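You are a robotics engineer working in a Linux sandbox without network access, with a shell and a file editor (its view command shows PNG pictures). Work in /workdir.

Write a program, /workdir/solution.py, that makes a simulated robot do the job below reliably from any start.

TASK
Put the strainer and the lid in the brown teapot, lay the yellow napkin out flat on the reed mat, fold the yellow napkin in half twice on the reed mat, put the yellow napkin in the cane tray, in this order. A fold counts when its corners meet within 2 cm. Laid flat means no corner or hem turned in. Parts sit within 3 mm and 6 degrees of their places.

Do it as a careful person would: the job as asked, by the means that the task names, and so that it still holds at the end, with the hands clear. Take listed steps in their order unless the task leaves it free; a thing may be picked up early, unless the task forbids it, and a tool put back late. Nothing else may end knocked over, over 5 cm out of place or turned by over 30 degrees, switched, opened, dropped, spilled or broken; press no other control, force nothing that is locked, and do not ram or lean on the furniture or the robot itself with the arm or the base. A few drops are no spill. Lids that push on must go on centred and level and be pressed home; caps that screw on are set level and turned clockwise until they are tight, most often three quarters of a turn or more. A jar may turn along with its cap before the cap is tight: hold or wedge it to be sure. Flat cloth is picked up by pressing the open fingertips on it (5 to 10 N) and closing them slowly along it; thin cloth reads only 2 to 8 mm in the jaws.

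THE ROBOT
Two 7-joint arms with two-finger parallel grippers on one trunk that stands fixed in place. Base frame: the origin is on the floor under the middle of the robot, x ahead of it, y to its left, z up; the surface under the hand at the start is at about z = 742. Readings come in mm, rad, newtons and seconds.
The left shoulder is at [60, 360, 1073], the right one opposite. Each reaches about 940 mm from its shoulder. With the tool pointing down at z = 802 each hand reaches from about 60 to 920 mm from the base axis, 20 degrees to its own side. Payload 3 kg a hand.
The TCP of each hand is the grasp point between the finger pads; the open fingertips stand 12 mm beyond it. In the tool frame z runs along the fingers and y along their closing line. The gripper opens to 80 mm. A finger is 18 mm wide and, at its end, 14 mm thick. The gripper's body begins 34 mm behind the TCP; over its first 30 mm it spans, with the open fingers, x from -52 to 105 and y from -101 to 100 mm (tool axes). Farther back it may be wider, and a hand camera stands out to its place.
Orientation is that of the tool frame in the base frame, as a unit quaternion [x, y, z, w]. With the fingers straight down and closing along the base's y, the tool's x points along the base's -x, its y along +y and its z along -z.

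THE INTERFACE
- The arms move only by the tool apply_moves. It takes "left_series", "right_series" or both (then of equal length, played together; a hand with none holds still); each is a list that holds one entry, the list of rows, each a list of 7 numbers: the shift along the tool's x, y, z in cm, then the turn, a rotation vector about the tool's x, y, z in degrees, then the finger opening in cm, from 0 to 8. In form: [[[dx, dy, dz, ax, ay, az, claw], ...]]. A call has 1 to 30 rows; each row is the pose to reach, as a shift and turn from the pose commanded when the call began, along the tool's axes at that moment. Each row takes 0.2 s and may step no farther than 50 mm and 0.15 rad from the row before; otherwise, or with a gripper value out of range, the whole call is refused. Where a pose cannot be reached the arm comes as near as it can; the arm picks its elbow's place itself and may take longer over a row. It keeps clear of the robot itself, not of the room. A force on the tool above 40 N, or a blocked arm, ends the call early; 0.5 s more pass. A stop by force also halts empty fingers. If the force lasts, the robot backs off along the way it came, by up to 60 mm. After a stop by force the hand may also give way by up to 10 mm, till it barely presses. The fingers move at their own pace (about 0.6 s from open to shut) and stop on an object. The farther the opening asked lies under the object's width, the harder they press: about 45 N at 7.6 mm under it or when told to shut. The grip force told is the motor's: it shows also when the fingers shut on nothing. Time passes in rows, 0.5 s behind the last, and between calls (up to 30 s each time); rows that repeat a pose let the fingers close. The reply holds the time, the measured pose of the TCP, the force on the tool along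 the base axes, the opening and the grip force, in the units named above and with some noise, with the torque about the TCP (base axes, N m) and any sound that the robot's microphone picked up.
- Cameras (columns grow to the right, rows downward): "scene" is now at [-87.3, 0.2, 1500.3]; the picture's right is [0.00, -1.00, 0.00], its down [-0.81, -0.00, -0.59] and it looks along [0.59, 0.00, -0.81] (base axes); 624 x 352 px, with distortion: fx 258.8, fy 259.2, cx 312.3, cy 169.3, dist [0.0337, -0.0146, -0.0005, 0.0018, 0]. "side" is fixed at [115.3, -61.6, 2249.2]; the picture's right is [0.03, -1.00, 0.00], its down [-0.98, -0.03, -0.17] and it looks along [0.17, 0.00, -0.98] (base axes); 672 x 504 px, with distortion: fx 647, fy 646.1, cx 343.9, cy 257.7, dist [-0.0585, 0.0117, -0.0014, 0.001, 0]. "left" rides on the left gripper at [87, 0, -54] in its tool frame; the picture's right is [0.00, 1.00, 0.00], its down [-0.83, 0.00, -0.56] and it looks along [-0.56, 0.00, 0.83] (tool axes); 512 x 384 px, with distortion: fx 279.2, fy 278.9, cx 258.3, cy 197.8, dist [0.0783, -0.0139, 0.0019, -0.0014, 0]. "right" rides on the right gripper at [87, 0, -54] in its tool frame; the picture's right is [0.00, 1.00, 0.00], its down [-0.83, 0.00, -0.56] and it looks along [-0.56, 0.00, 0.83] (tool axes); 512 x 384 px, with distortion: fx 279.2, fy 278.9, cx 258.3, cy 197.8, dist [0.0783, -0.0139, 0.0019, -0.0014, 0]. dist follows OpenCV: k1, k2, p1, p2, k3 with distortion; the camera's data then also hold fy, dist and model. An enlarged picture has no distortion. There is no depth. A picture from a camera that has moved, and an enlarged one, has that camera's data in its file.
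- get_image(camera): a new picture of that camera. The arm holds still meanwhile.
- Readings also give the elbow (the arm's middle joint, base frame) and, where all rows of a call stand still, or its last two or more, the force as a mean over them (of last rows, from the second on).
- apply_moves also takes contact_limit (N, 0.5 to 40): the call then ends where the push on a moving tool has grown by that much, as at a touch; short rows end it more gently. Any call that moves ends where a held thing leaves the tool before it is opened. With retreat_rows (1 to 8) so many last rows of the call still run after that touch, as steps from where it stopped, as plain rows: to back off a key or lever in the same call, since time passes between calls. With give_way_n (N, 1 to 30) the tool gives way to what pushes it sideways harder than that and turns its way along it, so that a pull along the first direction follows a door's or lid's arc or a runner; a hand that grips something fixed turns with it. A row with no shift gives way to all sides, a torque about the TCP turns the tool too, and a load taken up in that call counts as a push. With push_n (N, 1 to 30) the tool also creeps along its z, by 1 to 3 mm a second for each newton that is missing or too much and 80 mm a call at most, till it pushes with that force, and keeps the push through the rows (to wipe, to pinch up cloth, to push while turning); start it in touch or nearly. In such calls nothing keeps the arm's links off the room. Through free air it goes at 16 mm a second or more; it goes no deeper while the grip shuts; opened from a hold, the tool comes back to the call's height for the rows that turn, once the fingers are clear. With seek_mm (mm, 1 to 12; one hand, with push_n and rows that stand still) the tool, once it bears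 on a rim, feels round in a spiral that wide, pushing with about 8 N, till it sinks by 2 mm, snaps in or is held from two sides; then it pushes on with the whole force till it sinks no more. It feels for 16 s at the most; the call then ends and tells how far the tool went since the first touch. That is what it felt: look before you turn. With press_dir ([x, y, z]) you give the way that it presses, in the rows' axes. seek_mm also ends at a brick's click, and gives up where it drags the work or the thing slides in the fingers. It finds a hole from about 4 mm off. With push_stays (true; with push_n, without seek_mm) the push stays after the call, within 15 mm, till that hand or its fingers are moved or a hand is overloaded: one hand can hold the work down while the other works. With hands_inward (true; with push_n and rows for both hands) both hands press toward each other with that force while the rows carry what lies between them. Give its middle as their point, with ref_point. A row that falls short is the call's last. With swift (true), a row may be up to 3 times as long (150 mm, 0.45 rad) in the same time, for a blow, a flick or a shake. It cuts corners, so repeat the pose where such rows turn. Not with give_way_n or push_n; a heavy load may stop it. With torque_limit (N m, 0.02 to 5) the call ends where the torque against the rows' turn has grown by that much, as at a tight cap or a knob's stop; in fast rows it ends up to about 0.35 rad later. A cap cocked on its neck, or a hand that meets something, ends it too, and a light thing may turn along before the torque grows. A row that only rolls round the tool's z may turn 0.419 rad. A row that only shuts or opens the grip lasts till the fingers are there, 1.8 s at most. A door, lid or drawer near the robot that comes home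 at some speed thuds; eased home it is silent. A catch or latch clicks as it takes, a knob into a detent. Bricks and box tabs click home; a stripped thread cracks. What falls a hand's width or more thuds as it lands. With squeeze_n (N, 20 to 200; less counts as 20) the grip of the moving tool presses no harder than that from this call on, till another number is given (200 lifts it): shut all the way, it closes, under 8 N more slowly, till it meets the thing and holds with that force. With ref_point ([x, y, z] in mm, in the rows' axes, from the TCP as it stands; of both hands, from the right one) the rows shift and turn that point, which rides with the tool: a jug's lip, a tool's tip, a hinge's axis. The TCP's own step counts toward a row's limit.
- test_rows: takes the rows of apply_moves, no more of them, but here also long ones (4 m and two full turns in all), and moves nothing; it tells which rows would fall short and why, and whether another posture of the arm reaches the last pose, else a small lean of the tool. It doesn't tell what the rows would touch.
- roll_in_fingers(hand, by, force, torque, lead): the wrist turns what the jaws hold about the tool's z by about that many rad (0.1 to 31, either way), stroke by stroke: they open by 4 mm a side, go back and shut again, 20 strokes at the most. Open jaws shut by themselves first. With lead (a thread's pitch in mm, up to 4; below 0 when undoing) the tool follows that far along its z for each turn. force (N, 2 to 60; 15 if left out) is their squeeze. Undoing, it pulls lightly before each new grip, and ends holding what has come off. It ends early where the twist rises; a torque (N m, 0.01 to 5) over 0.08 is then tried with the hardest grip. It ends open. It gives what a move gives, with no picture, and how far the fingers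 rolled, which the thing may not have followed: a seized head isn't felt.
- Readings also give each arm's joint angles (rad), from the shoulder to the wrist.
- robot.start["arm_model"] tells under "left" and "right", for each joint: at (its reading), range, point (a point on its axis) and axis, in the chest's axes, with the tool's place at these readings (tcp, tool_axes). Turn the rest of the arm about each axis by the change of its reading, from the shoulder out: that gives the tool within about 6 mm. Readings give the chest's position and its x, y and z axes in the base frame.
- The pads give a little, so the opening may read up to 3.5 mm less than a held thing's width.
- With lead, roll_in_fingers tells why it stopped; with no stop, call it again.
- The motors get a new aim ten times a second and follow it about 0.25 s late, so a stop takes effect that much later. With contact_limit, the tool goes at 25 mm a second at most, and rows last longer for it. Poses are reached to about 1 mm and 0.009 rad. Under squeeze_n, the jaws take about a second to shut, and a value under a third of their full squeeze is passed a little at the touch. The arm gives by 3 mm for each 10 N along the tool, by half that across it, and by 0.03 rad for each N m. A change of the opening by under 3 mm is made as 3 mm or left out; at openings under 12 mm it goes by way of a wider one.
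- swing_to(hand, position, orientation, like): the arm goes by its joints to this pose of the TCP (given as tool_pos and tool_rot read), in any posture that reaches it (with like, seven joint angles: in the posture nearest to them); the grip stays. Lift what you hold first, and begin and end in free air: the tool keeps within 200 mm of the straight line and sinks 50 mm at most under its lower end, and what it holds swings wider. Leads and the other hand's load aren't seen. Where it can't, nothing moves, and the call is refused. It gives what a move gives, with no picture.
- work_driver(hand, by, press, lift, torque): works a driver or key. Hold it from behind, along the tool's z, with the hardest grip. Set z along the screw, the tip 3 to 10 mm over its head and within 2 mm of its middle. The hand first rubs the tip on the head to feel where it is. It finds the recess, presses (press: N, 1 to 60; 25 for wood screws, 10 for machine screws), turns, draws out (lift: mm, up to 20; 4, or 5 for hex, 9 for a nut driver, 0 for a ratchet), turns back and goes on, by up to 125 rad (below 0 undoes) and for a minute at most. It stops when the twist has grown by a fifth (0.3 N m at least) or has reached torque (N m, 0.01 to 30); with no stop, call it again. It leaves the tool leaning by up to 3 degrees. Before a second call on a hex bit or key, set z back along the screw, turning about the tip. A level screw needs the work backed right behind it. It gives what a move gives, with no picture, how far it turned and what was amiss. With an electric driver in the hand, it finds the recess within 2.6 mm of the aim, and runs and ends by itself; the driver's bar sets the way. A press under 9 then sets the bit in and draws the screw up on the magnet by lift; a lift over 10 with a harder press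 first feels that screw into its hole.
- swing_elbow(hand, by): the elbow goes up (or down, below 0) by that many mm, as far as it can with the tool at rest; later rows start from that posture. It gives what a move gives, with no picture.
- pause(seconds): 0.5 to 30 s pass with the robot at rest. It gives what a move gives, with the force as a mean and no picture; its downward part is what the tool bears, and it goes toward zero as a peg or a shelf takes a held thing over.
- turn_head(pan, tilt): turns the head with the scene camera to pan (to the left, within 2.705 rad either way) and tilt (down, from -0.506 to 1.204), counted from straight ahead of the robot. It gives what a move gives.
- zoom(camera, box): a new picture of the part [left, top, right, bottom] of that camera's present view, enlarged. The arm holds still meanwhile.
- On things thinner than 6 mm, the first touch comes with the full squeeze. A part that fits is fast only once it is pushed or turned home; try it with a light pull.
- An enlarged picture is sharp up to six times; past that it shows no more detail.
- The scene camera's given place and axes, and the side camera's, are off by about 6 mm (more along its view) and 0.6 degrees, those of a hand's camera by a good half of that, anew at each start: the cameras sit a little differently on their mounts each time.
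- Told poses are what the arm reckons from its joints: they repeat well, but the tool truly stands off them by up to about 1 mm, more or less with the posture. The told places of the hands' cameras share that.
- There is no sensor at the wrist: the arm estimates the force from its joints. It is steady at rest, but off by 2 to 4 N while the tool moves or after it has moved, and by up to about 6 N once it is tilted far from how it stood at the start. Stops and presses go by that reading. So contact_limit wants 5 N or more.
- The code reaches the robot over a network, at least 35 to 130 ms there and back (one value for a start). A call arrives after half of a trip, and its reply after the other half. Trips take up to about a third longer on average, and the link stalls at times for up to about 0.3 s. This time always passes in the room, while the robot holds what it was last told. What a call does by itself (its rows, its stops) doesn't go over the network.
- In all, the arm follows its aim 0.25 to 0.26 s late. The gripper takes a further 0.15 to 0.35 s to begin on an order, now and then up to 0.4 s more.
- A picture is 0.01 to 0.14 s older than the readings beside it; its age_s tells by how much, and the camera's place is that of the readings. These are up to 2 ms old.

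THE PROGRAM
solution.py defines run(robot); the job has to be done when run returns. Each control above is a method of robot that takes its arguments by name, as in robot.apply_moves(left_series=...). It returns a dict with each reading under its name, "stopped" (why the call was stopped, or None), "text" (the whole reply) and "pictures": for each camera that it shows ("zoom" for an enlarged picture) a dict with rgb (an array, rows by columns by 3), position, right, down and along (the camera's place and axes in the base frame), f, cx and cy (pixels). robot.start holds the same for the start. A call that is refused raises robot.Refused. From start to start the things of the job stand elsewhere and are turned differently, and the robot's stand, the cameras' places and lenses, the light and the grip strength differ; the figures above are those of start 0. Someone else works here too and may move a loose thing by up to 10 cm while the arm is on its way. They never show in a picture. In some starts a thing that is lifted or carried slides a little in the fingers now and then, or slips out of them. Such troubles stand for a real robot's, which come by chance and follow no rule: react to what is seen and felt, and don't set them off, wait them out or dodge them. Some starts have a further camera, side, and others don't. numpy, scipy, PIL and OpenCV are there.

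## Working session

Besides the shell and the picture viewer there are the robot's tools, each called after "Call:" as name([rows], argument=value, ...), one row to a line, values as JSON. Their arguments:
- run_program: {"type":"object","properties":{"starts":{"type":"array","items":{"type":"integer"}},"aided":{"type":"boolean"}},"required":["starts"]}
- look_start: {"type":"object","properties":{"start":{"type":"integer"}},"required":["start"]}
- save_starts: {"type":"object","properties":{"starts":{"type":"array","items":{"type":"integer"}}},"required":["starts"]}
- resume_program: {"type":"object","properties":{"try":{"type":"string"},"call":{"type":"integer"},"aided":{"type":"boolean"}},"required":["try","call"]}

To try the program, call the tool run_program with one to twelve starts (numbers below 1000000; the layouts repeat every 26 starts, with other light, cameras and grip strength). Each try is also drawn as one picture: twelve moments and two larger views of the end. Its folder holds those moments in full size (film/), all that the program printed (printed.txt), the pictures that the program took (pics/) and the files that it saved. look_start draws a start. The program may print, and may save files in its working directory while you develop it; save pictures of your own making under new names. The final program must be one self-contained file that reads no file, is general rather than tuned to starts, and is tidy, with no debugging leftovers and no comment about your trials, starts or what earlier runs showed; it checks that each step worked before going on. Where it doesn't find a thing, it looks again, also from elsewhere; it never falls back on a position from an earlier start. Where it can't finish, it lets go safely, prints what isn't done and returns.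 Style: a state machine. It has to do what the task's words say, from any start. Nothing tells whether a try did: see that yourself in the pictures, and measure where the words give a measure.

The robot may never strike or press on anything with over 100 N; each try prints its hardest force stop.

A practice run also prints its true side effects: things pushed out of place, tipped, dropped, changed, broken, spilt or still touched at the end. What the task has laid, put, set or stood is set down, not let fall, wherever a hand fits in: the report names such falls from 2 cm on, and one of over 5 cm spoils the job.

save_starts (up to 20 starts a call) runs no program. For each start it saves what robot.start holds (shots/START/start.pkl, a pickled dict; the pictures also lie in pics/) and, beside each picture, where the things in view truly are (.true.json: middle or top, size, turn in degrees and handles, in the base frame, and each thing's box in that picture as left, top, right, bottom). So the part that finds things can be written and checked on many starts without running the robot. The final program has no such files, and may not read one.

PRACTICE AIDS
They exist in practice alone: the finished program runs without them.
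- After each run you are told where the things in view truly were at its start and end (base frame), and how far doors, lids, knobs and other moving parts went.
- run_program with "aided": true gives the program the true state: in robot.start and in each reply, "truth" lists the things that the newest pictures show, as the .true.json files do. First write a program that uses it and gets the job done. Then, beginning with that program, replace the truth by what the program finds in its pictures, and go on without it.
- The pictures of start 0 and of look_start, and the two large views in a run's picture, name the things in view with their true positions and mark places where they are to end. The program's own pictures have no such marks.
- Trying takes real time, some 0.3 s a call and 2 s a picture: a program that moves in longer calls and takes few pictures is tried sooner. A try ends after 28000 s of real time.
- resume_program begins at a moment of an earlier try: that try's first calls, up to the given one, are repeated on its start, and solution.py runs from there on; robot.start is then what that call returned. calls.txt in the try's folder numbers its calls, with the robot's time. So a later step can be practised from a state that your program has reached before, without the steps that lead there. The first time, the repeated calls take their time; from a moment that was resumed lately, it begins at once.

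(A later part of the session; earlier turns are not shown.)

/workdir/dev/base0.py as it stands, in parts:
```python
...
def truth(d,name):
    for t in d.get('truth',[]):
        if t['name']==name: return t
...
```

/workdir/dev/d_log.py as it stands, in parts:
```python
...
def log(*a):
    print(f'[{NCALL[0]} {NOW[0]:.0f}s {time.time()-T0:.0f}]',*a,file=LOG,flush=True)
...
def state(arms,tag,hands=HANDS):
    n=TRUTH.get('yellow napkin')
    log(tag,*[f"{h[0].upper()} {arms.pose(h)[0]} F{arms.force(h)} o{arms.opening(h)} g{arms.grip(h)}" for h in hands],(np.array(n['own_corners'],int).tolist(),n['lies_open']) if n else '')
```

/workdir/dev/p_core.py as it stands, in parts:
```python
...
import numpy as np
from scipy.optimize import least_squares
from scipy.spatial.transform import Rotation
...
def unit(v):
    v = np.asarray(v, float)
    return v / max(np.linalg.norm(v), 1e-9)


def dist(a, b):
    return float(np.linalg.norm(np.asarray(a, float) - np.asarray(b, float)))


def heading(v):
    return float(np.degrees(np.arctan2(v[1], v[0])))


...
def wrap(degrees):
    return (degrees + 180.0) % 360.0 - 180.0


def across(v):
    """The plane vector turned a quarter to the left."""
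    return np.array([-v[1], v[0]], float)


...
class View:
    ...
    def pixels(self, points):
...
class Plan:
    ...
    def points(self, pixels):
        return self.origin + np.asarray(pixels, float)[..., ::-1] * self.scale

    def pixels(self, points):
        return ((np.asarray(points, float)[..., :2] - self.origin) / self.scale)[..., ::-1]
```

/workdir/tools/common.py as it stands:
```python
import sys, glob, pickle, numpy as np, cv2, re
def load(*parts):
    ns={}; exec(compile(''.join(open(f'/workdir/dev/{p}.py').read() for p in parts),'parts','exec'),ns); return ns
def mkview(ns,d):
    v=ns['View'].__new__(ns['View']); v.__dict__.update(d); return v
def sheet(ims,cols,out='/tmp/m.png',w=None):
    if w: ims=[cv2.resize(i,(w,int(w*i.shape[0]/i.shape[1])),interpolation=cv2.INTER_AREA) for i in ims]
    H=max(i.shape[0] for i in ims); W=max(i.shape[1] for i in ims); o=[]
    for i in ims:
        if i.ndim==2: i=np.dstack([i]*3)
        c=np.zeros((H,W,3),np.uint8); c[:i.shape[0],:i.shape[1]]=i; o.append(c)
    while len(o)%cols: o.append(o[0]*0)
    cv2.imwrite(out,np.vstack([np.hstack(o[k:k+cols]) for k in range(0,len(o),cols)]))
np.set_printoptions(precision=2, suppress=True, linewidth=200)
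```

View /tmp/m.png

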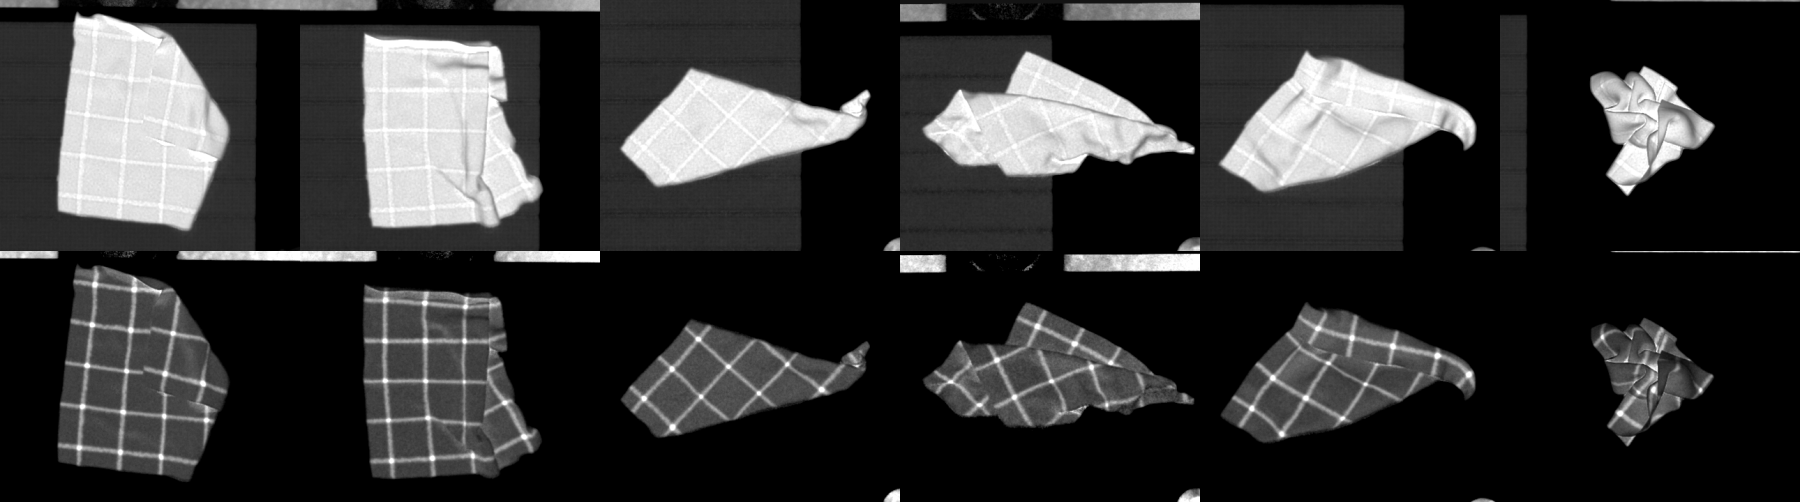

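```bash
cd /workdir/dev; cat > p_outline.py <<'E'


# ---------------------------------------------------------------- seeing the napkin

def tint(rgb):
    """Red over green and green over blue, as logarithms: shading drops out of both."""
    light = np.log(np.asarray(rgb, np.float32) + 4)
    return light[..., :2] - light[..., 1:]


def disc(radius):
    return cv2.getStructuringElement(cv2.MORPH_ELLIPSE, (2 * int(radius) + 1,) * 2)


def runs(flags):
    """First index and length of each stretch of true values in a ring."""
    if flags.all():
        return [(0, len(flags))]
    shift = int(np.argmin(flags))
    steps = np.flatnonzero(np.diff(np.r_[np.roll(flags, -shift), False].astype(int))) + 1
    return [((a + shift) % len(flags), b - a) for a, b in zip(steps[::2], steps[1::2])]


class Hem:
    """A stretch of the outline that is the napkin's own edge; the cloth lies to its left."""

    def __init__(self, points, inset):
        self.points, self.inset = points, inset
        self.length = float(len(points) - 1)
        self.direction = unit(points[-1] - points[0])
        self.corner = [False, False]

    def spot(self, distance):
        """The point that far from the hem's beginning, and the hem's direction there."""
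        last = len(self.points) - 1
        i = int(np.clip(distance, 0, last))
        direction = unit(self.points[min(i + 20, last)] - self.points[max(i - 20, 0)])
        return self.points[i] + (distance - i) * direction, direction


class Outline:
    """The napkin in a plan: its edge (one point a millimetre, anticlockwise), check lines and hems."""

    def __init__(self, plan, white):
        self.plan = plan
        red, yellow = np.moveaxis(cv2.GaussianBlur(tint(plan.rgb), (0, 0), 0.7) - white, -1, 0)
        pure = ((yellow > 0.56) & (red > 0.03) & (red < 0.25) & plan.seen).astype(np.uint8)
        pure = cv2.morphologyEx(pure, cv2.MORPH_OPEN, disc(2 / plan.scale))
        cloth = (yellow + 2 * red > 0.55) & (yellow > 0.22) & plan.seen & (cv2.dilate(pure, disc(9 / plan.scale)) > 0)
        cloth = cv2.morphologyEx(cloth.astype(np.uint8), cv2.MORPH_CLOSE, disc(2 / plan.scale))
        rims = cv2.findContours(cloth, cv2.RETR_EXTERNAL, cv2.CHAIN_APPROX_NONE)[0]
        rim = max(rims, key=cv2.contourArea, default=None)
        self.area = 0.0 if rim is None else cv2.contourArea(rim) * plan.scale ** 2
        self.found = self.area > 3000
        if not self.found:
            return
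        self.mask = cv2.drawContours(np.zeros_like(cloth), [rim], -1, 1, -1)
        self.whole = bool(cv2.erode(plan.seen.astype(np.uint8), disc(3), borderValue=0)[self.mask > 0].all())
        self.middle = plan.points(np.argwhere(self.mask)[:, ::-1]).mean(0)
        self.lines = ((red - np.median(red[self.mask > 0])) * cv2.erode(self.mask, disc(2))).astype(np.float32)
        edge = gaussian_filter1d(plan.points(rim[:, 0]), 1.5, axis=0, mode="wrap")
        if cv2.contourArea(edge.astype(np.float32), True) < 0:
            edge = edge[::-1]
        edge = np.r_[edge, edge[:1]]
        walked = np.r_[0, np.cumsum(np.linalg.norm(np.diff(edge, axis=0), axis=1))]
        self.edge = np.stack([np.interp(np.arange(int(walked[-1])), walked, c) for c in edge.T], -1)
        self.hems = self.find_hems()

    def sample(self, image, points):
        uv = self.plan.pixels(points).astype(np.float32).reshape(-1, np.shape(points)[-2], 2)
        return cv2.remap(image, uv[..., 0], uv[..., 1], cv2.INTER_LINEAR).reshape(np.shape(points)[:-1])

    def bends(self, reach):
        """The turn of the edge at each point, in degrees; positive where it juts out."""
        ahead, behind = np.roll(self.edge, -reach, 0) - self.edge, self.edge - np.roll(self.edge, reach, 0)
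        return wrap(np.degrees(np.arctan2(ahead[:, 1], ahead[:, 0]) - np.arctan2(behind[:, 1], behind[:, 0])))

    def find_hems(self):
        """A hem has a check line running beside it at a steady distance; a fold seldom has."""
        edge, count = self.edge, len(self.edge)
        tangent = np.roll(edge, -7, 0) - np.roll(edge, 7, 0)
        inward = np.c_[-tangent[:, 1], tangent[:, 0]] / np.linalg.norm(tangent, axis=1, keepdims=True).clip(1e-6)
        depths = np.arange(8, 40)
        strip = self.sample(self.lines, edge[:, None] + depths[:, None] * inward[:, None])
        strip = median_filter(maximum_filter1d(strip, 7, axis=1), (19, 1), mode="wrap")
        bend = self.bends(10)
        smooth = np.abs(bend) < 42
        found = [(length, first, depth) for depth, column in zip(depths[4:-4], strip.T[4:-4])
                 for first, length in runs((column > 0.065) & smooth) if length >= 22]
        taken, hems = np.zeros(count, bool), []
        for length, first, depth in sorted(found, reverse=True):
            index = np.arange(first, first + length) % count
            if taken[index].mean() > 0.3:
                continue
            taken[index] = True
            hem = Hem(edge[index], depth)
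            for end, sign in ((0, -1), (1, 1)):
                tip, direction = hem.spot(end * hem.length)
                beyond = (index[-end] + sign * np.arange(1, 26)) % count
                astray = np.abs((edge[beyond] - tip) @ across(direction)) > 2.5
                beyond = beyond[:np.argmax(astray) if astray.any() else len(beyond)]
                index = np.r_[index, beyond] if end else np.r_[beyond[::-1], index]
            hems.append(Hem(edge[index], depth))
        for one in hems:
            for other in hems:
                (end, out), (start, onward) = one.spot(one.length), other.spot(0)
                if dist(end, start) < 14 and abs(wrap(heading(onward) - heading(out)) - 90) < 22:
                    one.corner[1] = other.corner[0] = True
        return hems
E
sed -i 's/^from scipy.optimize/from scipy.ndimage import gaussian_filter1d, maximum_filter1d, median_filter\nfrom scipy.optimize/' p_core.py
cat > d_draw.py <<'E'
def draw_outline(o,truth=None,marks=(),text=''):
    im=o.plan.rgb[:,:,::-1].copy(); px=lambda p: np.round(o.plan.pixels(p)).astype(np.int32)
    if o.found:
        for h in o.hems:
            cv2.polylines(im,[px(h.points)],False,(255,0,0),2)
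            for e in (0,1):
                if h.corner[e]: cv2.circle(im,tuple(px(h.points[-e]).tolist()),6,(255,0,255),2)
    if truth:
        for t in truth['own_corners']: cv2.circle(im,tuple(px(t).tolist()),3,(0,0,255) if t[2]<749 else (255,255,255),-1)
    for m in marks: cv2.drawMarker(im,tuple(px(m).tolist()),(0,0,0),cv2.MARKER_CROSS,12,2)
    im=np.ascontiguousarray(im[::-1,::-1]); cv2.putText(im,text,(4,im.shape[0]-8),0,0.8,(255,255,255),2)
    return im
E
cat > /tmp/a.py <<'E'
import sys,time; sys.path.insert(0,'/workdir/tools')
from common import *
ns=load('p_core','p_outline','d_draw'); out=[]
for f in sorted(glob.glob(f'/workdir/runs/006_start*/look*.pkl')):
    d=pickle.load(open(f,'rb'))
    v=mkview(ns,d['view']); p=ns['Plan'](v,np.array(d['truth']['centre']),np.array([190,230]),743)
    pm=ns['Plan'](v,np.array(d['mat']['top']),np.array([200,200]),742,4.); g=ns['tint'](pm.rgb[pm.seen])
    ok=(g[:,1]<0.4)&(abs(g[:,0]-.03)<.2); w=np.median(g[ok],0)
    t=time.time(); o=ns['Outline'](p,w); t=time.time()-t
    out.append(ns['draw_outline'](o,d['truth'],text=' '.join(f'{h.length:.0f}/{h.inset}' for h in o.hems[:4])))
print(t); sheet(out,8,w=235)
E
python3 /tmp/a.py
```

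```text
0.015306472778320312
```

View /tmp/m.png

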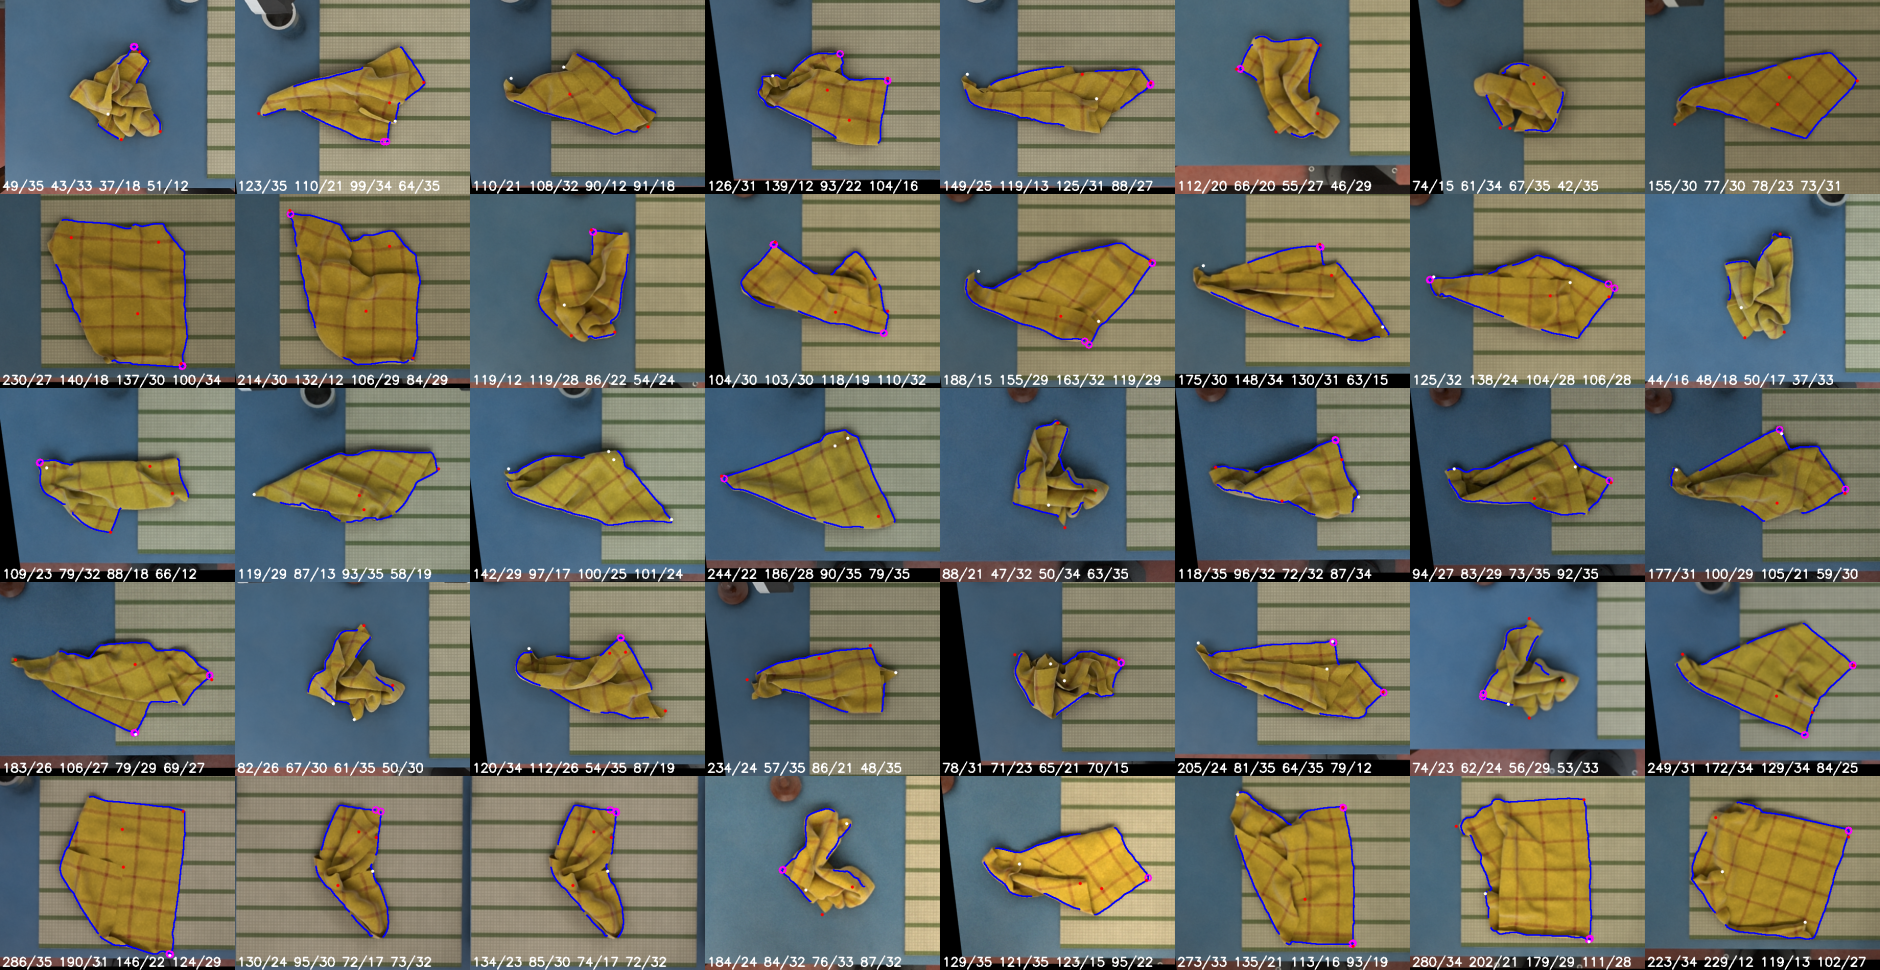

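```bash
cd /workdir/dev; python3 - <<'E'
s=open('p_outline.py').read()
i=s.index("    def find_hems")
s=s[:i]+'''    def weave(self):
        """The direction of the check lines, as a vector at four times their angle."""
        lines = cv2.GaussianBlur(self.lines, (0, 0), 1.6)
        slope = cv2.Sobel(lines, -1, 0, 1) + 1j * cv2.Sobel(lines, -1, 1, 0)
        fourfold = slope ** 4 / (np.abs(slope) ** 2 + 1e-6) * cv2.erode(self.mask, disc(6))
        return [cv2.GaussianBlur(part.astype(np.float32), (0, 0), 8) for part in (fourfold.real, fourfold.imag)]

    def find_hems(self):
        """A hem has a check line running beside it at a steady distance; a fold seldom has."""
        edge, count = self.edge, len(self.edge)
        tangent = np.roll(edge, -8, 0) - np.roll(edge, 8, 0)
        inward = np.c_[-tangent[:, 1], tangent[:, 0]] / np.linalg.norm(tangent, axis=1, keepdims=True).clip(1e-6)
        depths = np.arange(8, 44)
        strip = self.sample(self.lines, edge[:, None] + depths[:, None] * inward[:, None])
        strip = gaussian_filter1d(median_filter(strip, (15, 1), mode="wrap"), 1.5, axis=1)
        crest = (strip > 0.05) & (strip >= maximum_filter1d(strip, 7, axis=1))
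        crest = maximum_filter1d(crest, 7, axis=1)
        real, imaginary = (self.sample(part, edge + 20 * inward) for part in self.weave())
        askew = wrap(np.degrees(np.arctan2(imaginary, real) - 4 * np.arctan2(tangent[:, 1], tangent[:, 0]))) / 4
        fit = (np.abs(self.bends(10)) < 40) & (np.abs(gaussian_filter1d(askew, 5, mode="wrap")) < 11)
        found = []
        for depth in range(*HEM_INSET):
            beside = minimum_filter1d(maximum_filter1d(crest[:, depth - depths[0]] & fit, 11, mode="wrap"), 11, mode="wrap")
            found += [(length, first, depth) for first, length in runs(beside) if length >= 20]
        taken, hems = np.zeros(count, bool), []
        for length, first, depth in sorted(found, reverse=True):
            index = np.arange(first, first + length) % count
            if taken[index].mean() > 0.3:
                continue
            taken[index] = True
            hem = Hem(edge[index], depth)
            for end, sign in ((0, -1), (1, 1)):
                tip, direction = hem.spot(end * hem.length)
                beyond = (index[-end] + sign * np.arange(1, 22)) % count
                astray = np.abs((edge[beyond] - tip) @ across(direction)) > 2.0
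                beyond = beyond[:np.argmax(astray) if astray.any() else len(beyond)]
                index = np.r_[index, beyond] if end else np.r_[beyond[::-1], index]
            hems.append(Hem(edge[index], depth))
        for one in hems:
            for other in hems:
                (end, out), (start, onward) = one.spot(one.length), other.spot(0)
                if dist(end, start) < 18 and abs(wrap(heading(onward) - heading(out)) - 90) < 22:
                    one.corner[1] = other.corner[0] = True
        return sorted(hems, key=lambda hem: -hem.length)
'''
s=s.replace("# ---------------------------------------------------------------- seeing the napkin\n","# ---------------------------------------------------------------- seeing the napkin\n\nHEM_INSET = (15, 36)      # mm between a hem and the check line beside it\n\n")
open('p_outline.py','w').write(s)
E
sed -i 's/median_filter$/median_filter, minimum_filter1d/' p_core.py; python3 /tmp/a.py
```

```text
0.024202585220336914
```

View /tmp/m.png

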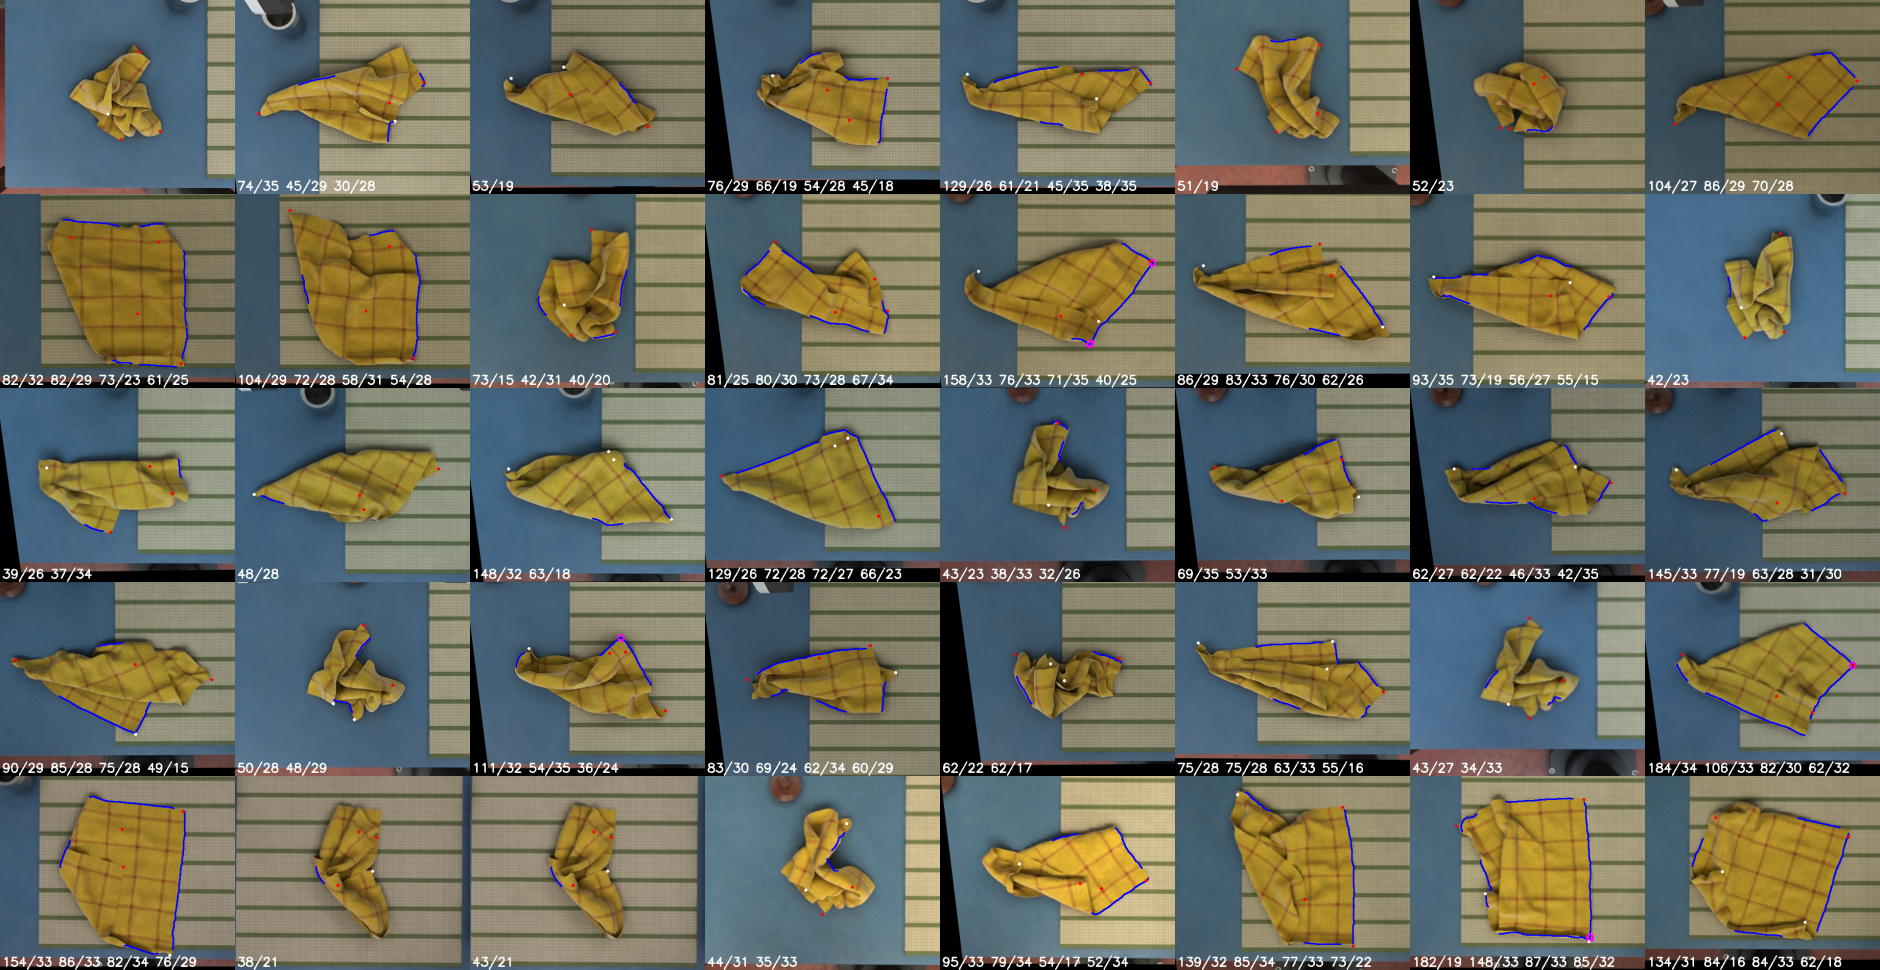

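```bash
cd /workdir; ls; ls dev tools runs; cat dev/p_core.py
```

```text
__pycache__
dev
pics
runs
shots
solution.py
start0
tools
dev:
base0.py
d_draw.py
d_log.py
e1.py
e2.py
e3.py
e4.py
p_core.py
p_outline.py

runs:
003_start0
004_start0
004_start1
004_start3
004_start4
004_start7
004_start9
005_start0
005_start1
005_start3
005_start4
006_start0
006_start1
006_start10
006_start11
006_start3
006_start5
006_start7
006_start8
006_start9
007_start9

tools:
common.py
mont.py
ov2.py
overview.py
rows.py
import cv2
import numpy as np
from scipy.ndimage import gaussian_filter1d, maximum_filter1d, median_filter, minimum_filter1d
from scipy.optimize import least_squares
from scipy.spatial.transform import Rotation

HANDS = ("left", "right")
SIDE = {"left": 1.0, "right": -1.0}
UP = np.array([0.0, 0.0, 1.0])
FINGERS_DOWN = np.diag([-1.0, 1.0, -1.0])
FINGERTIP = 12.0          # mm from the TCP to the end of the fingers
FINGER_WIDTH = 18.0
WRIST_BACK, WRIST_SIDE = 207.0, 88.0
ARM_SPAN = 706.0          # shoulder to wrist, a little short of the stretched arm


# ---------------------------------------------------------------- geometry

def unit(v):
    v = np.asarray(v, float)
    return v / max(np.linalg.norm(v), 1e-9)


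def dist(a, b):
    return float(np.linalg.norm(np.asarray(a, float) - np.asarray(b, float)))


def heading(v):
    return float(np.degrees(np.arctan2(v[1], v[0])))


def along(degrees):
    return np.array([np.cos(np.radians(degrees)), np.sin(np.radians(degrees))])


def wrap(degrees):
    return (degrees + 180.0) % 360.0 - 180.0


def across(v):
    """The plane vector turned a quarter to the left."""
    return np.array([-v[1], v[0]], float)


def at(xy, z):
    return np.array([xy[0], xy[1], z], float)


def turn(axis, degrees):
    return Rotation.from_rotvec(unit(axis) * np.radians(degrees)).as_matrix()


def tool(yaw, tilt=0.0):
    """Fingers down, the camera behind them as seen along yaw; tilt swings the fingers toward yaw."""
    return turn(UP, yaw) @ turn([0, -1, 0], tilt) @ FINGERS_DOWN


# ---------------------------------------------------------------- arms

class Arms:
    """Moves the two hands through poses given in the base frame."""

    def __init__(self, robot):
        self.robot = robot
        self.reading = dict(robot.start)
        self.aim = {h: self.pose(h) for h in HANDS}
        self.claw = {h: min(self.opening(h), 80.0) if self.grip(h) < 3 else 0.0 for h in HANDS}
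        chest = np.array(robot.start["chest position"])
        self.shoulder = {h: chest + robot.start["arm_model"][h]["point"][0] for h in HANDS}

    def pose(self, hand):
        return (np.array(self.reading[hand + "_tool_pos"], float),
                Rotation.from_quat(self.reading[hand + "_tool_rot"]).as_matrix())

    def opening(self, hand):
        return self.reading[hand + "_opening"]

    def grip(self, hand):
        return self.reading[hand + "_grasp_force"]

    def force(self, hand):
        return np.array(self.reading[hand + "_ft_force"], float)

    def call(self, name, **arguments):
        reply = getattr(self.robot, name)(**arguments)
        self.reading.update(reply)
        return reply

    def bearing(self, hand, point):
        return heading(np.asarray(point)[:2] - self.shoulder[hand][:2])

    def spare(self, hand, position, rotation):
        """How many mm of reach the arm has left at this pose."""
        axis = rotation[:, 2]
        d = position - WRIST_BACK * axis - self.shoulder[hand]
        lengthwise = d @ axis
        return ARM_SPAN - np.hypot(lengthwise, np.linalg.norm(d - lengthwise * axis) - WRIST_SIDE)

    def leaned(self, hand, position, rotation):
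        """The rotation, with the fingers swung outward as far as it takes to reach the position."""
        hinge = at(-across(along(self.bearing(hand, position))), 0)
        options = [turn(hinge, a) @ rotation for a in range(0, 61, 3)]
        spare = [self.spare(hand, position, r) for r in options]
        return next((r for r, s in zip(options, spare) if s >= 0), options[int(np.argmax(spare))])

    def rows(self, hand, poses):
        p0, r0 = self.aim[hand]
        return [[float(v) for v in (*(r0.T @ (p - p0) / 10),
                                    *Rotation.from_matrix(r0.T @ r).as_rotvec(degrees=True), claw / 10)]
                for p, r, claw in poses]

    def trace(self, ways, step, swing):
        """Cuts ways of (position, rotation, opening) into rows of equal number; None keeps a value."""
        now = {h: (*self.aim[h], self.claw[h]) for h in ways}
        poses = {h: [] for h in ways}
        for k in range(max(map(len, ways.values()))):
            goal, spin, count = {}, {}, 1
            for h, way in ways.items():
                given = (*way[min(k, len(way) - 1)], None, None)
                goal[h] = tuple(now[h][j] if given[j] is None else given[j] for j in range(3))
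                spin[h] = Rotation.from_matrix(now[h][1].T @ goal[h][1]).as_rotvec()
                count = max(count, int(np.ceil(dist(goal[h][0], now[h][0]) / step)),
                            int(np.ceil(np.linalg.norm(spin[h]) / swing)))
            for h in ways:
                for part in np.arange(1, count + 1) / count:
                    poses[h].append((now[h][0] + part * (goal[h][0] - now[h][0]),
                                     now[h][1] @ Rotation.from_rotvec(part * spin[h]).as_matrix(), goal[h][2]))
            now = goal
        return poses

    def move(self, ways, step=45.0, swing=0.14, rest=0, **options):
        """Plays the ways together. True if every hand got to the end of its way."""
        poses = {h: p + p[-1:] * rest for h, p in self.trace(ways, step, swing).items()}
        for first in range(0, len(next(iter(poses.values()))), 30):
            part = {h: p[first:first + 30] for h, p in poses.items()}
            reply = self.call("apply_moves", **{h + "_series": [self.rows(h, p)] for h, p in part.items()}, **options)
            arrived = not reply["stopped"]
            for h, p in part.items():
                position, rotation, self.claw[h] = p[-1]
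                off = dist(self.pose(h)[0], position) > 8 or \
                    Rotation.from_matrix(rotation.T @ self.pose(h)[1]).magnitude() > 0.06
                if "push_n" in options or reply["stopped"] or off:
                    self.aim[h] = self.pose(h)
                    arrived &= "push_n" in options or not off
                else:
                    self.aim[h] = (position, rotation)
            if not arrived:
                return False
        return True


# ---------------------------------------------------------------- cameras

class View:
    """A picture with its camera."""

    def __init__(self, picture):
        self.rgb = np.ascontiguousarray(picture["rgb"])
        self.position = np.array(picture["position"], float)
        self.axes = np.array([picture[k] for k in ("right", "down", "along")], float)
        self.focal = np.array([picture["f"], picture.get("fy", picture["f"])], float)
        self.centre = np.array([picture["cx"], picture["cy"]], float)
        self.distortion = np.array(picture.get("dist", np.zeros(5)), float)
        self.size = np.array(self.rgb.shape[1::-1], float)

    def pixels(self, points):
        local = (np.asarray(points, float) - self.position) @ self.axes.T
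        depth = np.maximum(local[..., 2], 1e-3)
        x, y = np.clip(local[..., 0] / depth, -2, 2), np.clip(local[..., 1] / depth, -2, 2)
        k1, k2, p1, p2, k3 = self.distortion
        r = np.minimum(x * x + y * y, 3.0)
        gain = 1 + r * (k1 + r * (k2 + r * k3))
        return np.stack([x * gain + 2 * p1 * x * y + p2 * (r + 2 * x * x),
                         y * gain + 2 * p2 * x * y + p1 * (r + 2 * y * y)], -1) * self.focal + self.centre

    def rays(self, pixels):
        flat = (np.asarray(pixels, float).reshape(-1, 2) - self.centre) / self.focal
        flat = cv2.undistortPoints(flat[:, None], np.eye(3), self.distortion)[:, 0]
        return np.c_[flat, np.ones(len(flat))] @ self.axes

    def on_plane(self, pixels, z):
        rays = self.rays(pixels)
        return self.position[:2] + rays[:, :2] * ((z - self.position[2]) / rays[:, 2])[:, None]


class Plan:
    """A view drawn onto a level plane: rows run along the base's x, columns along its y."""

    def __init__(self, view, middle, half, z, scale=1.0):
        self.origin = np.asarray(middle, float)[:2] - half
        self.scale, self.z = scale, z
        count = np.ceil(2 * np.broadcast_to(half, 2) / scale).astype(int)
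        grid = np.stack(np.meshgrid(np.arange(count[0]), np.arange(count[1]), indexing="ij"), -1)
        uv = view.pixels(np.dstack([self.origin + grid * scale, np.full(count, z)])).astype(np.float32)
        self.seen = ((uv > 1) & (uv < view.size - 2)).all(-1)
        self.rgb = cv2.remap(view.rgb, uv[..., 0], uv[..., 1], cv2.INTER_LINEAR)

    def points(self, pixels):
        return self.origin + np.asarray(pixels, float)[..., ::-1] * self.scale

    def pixels(self, points):
        return ((np.asarray(points, float)[..., :2] - self.origin) / self.scale)[..., ::-1]
```

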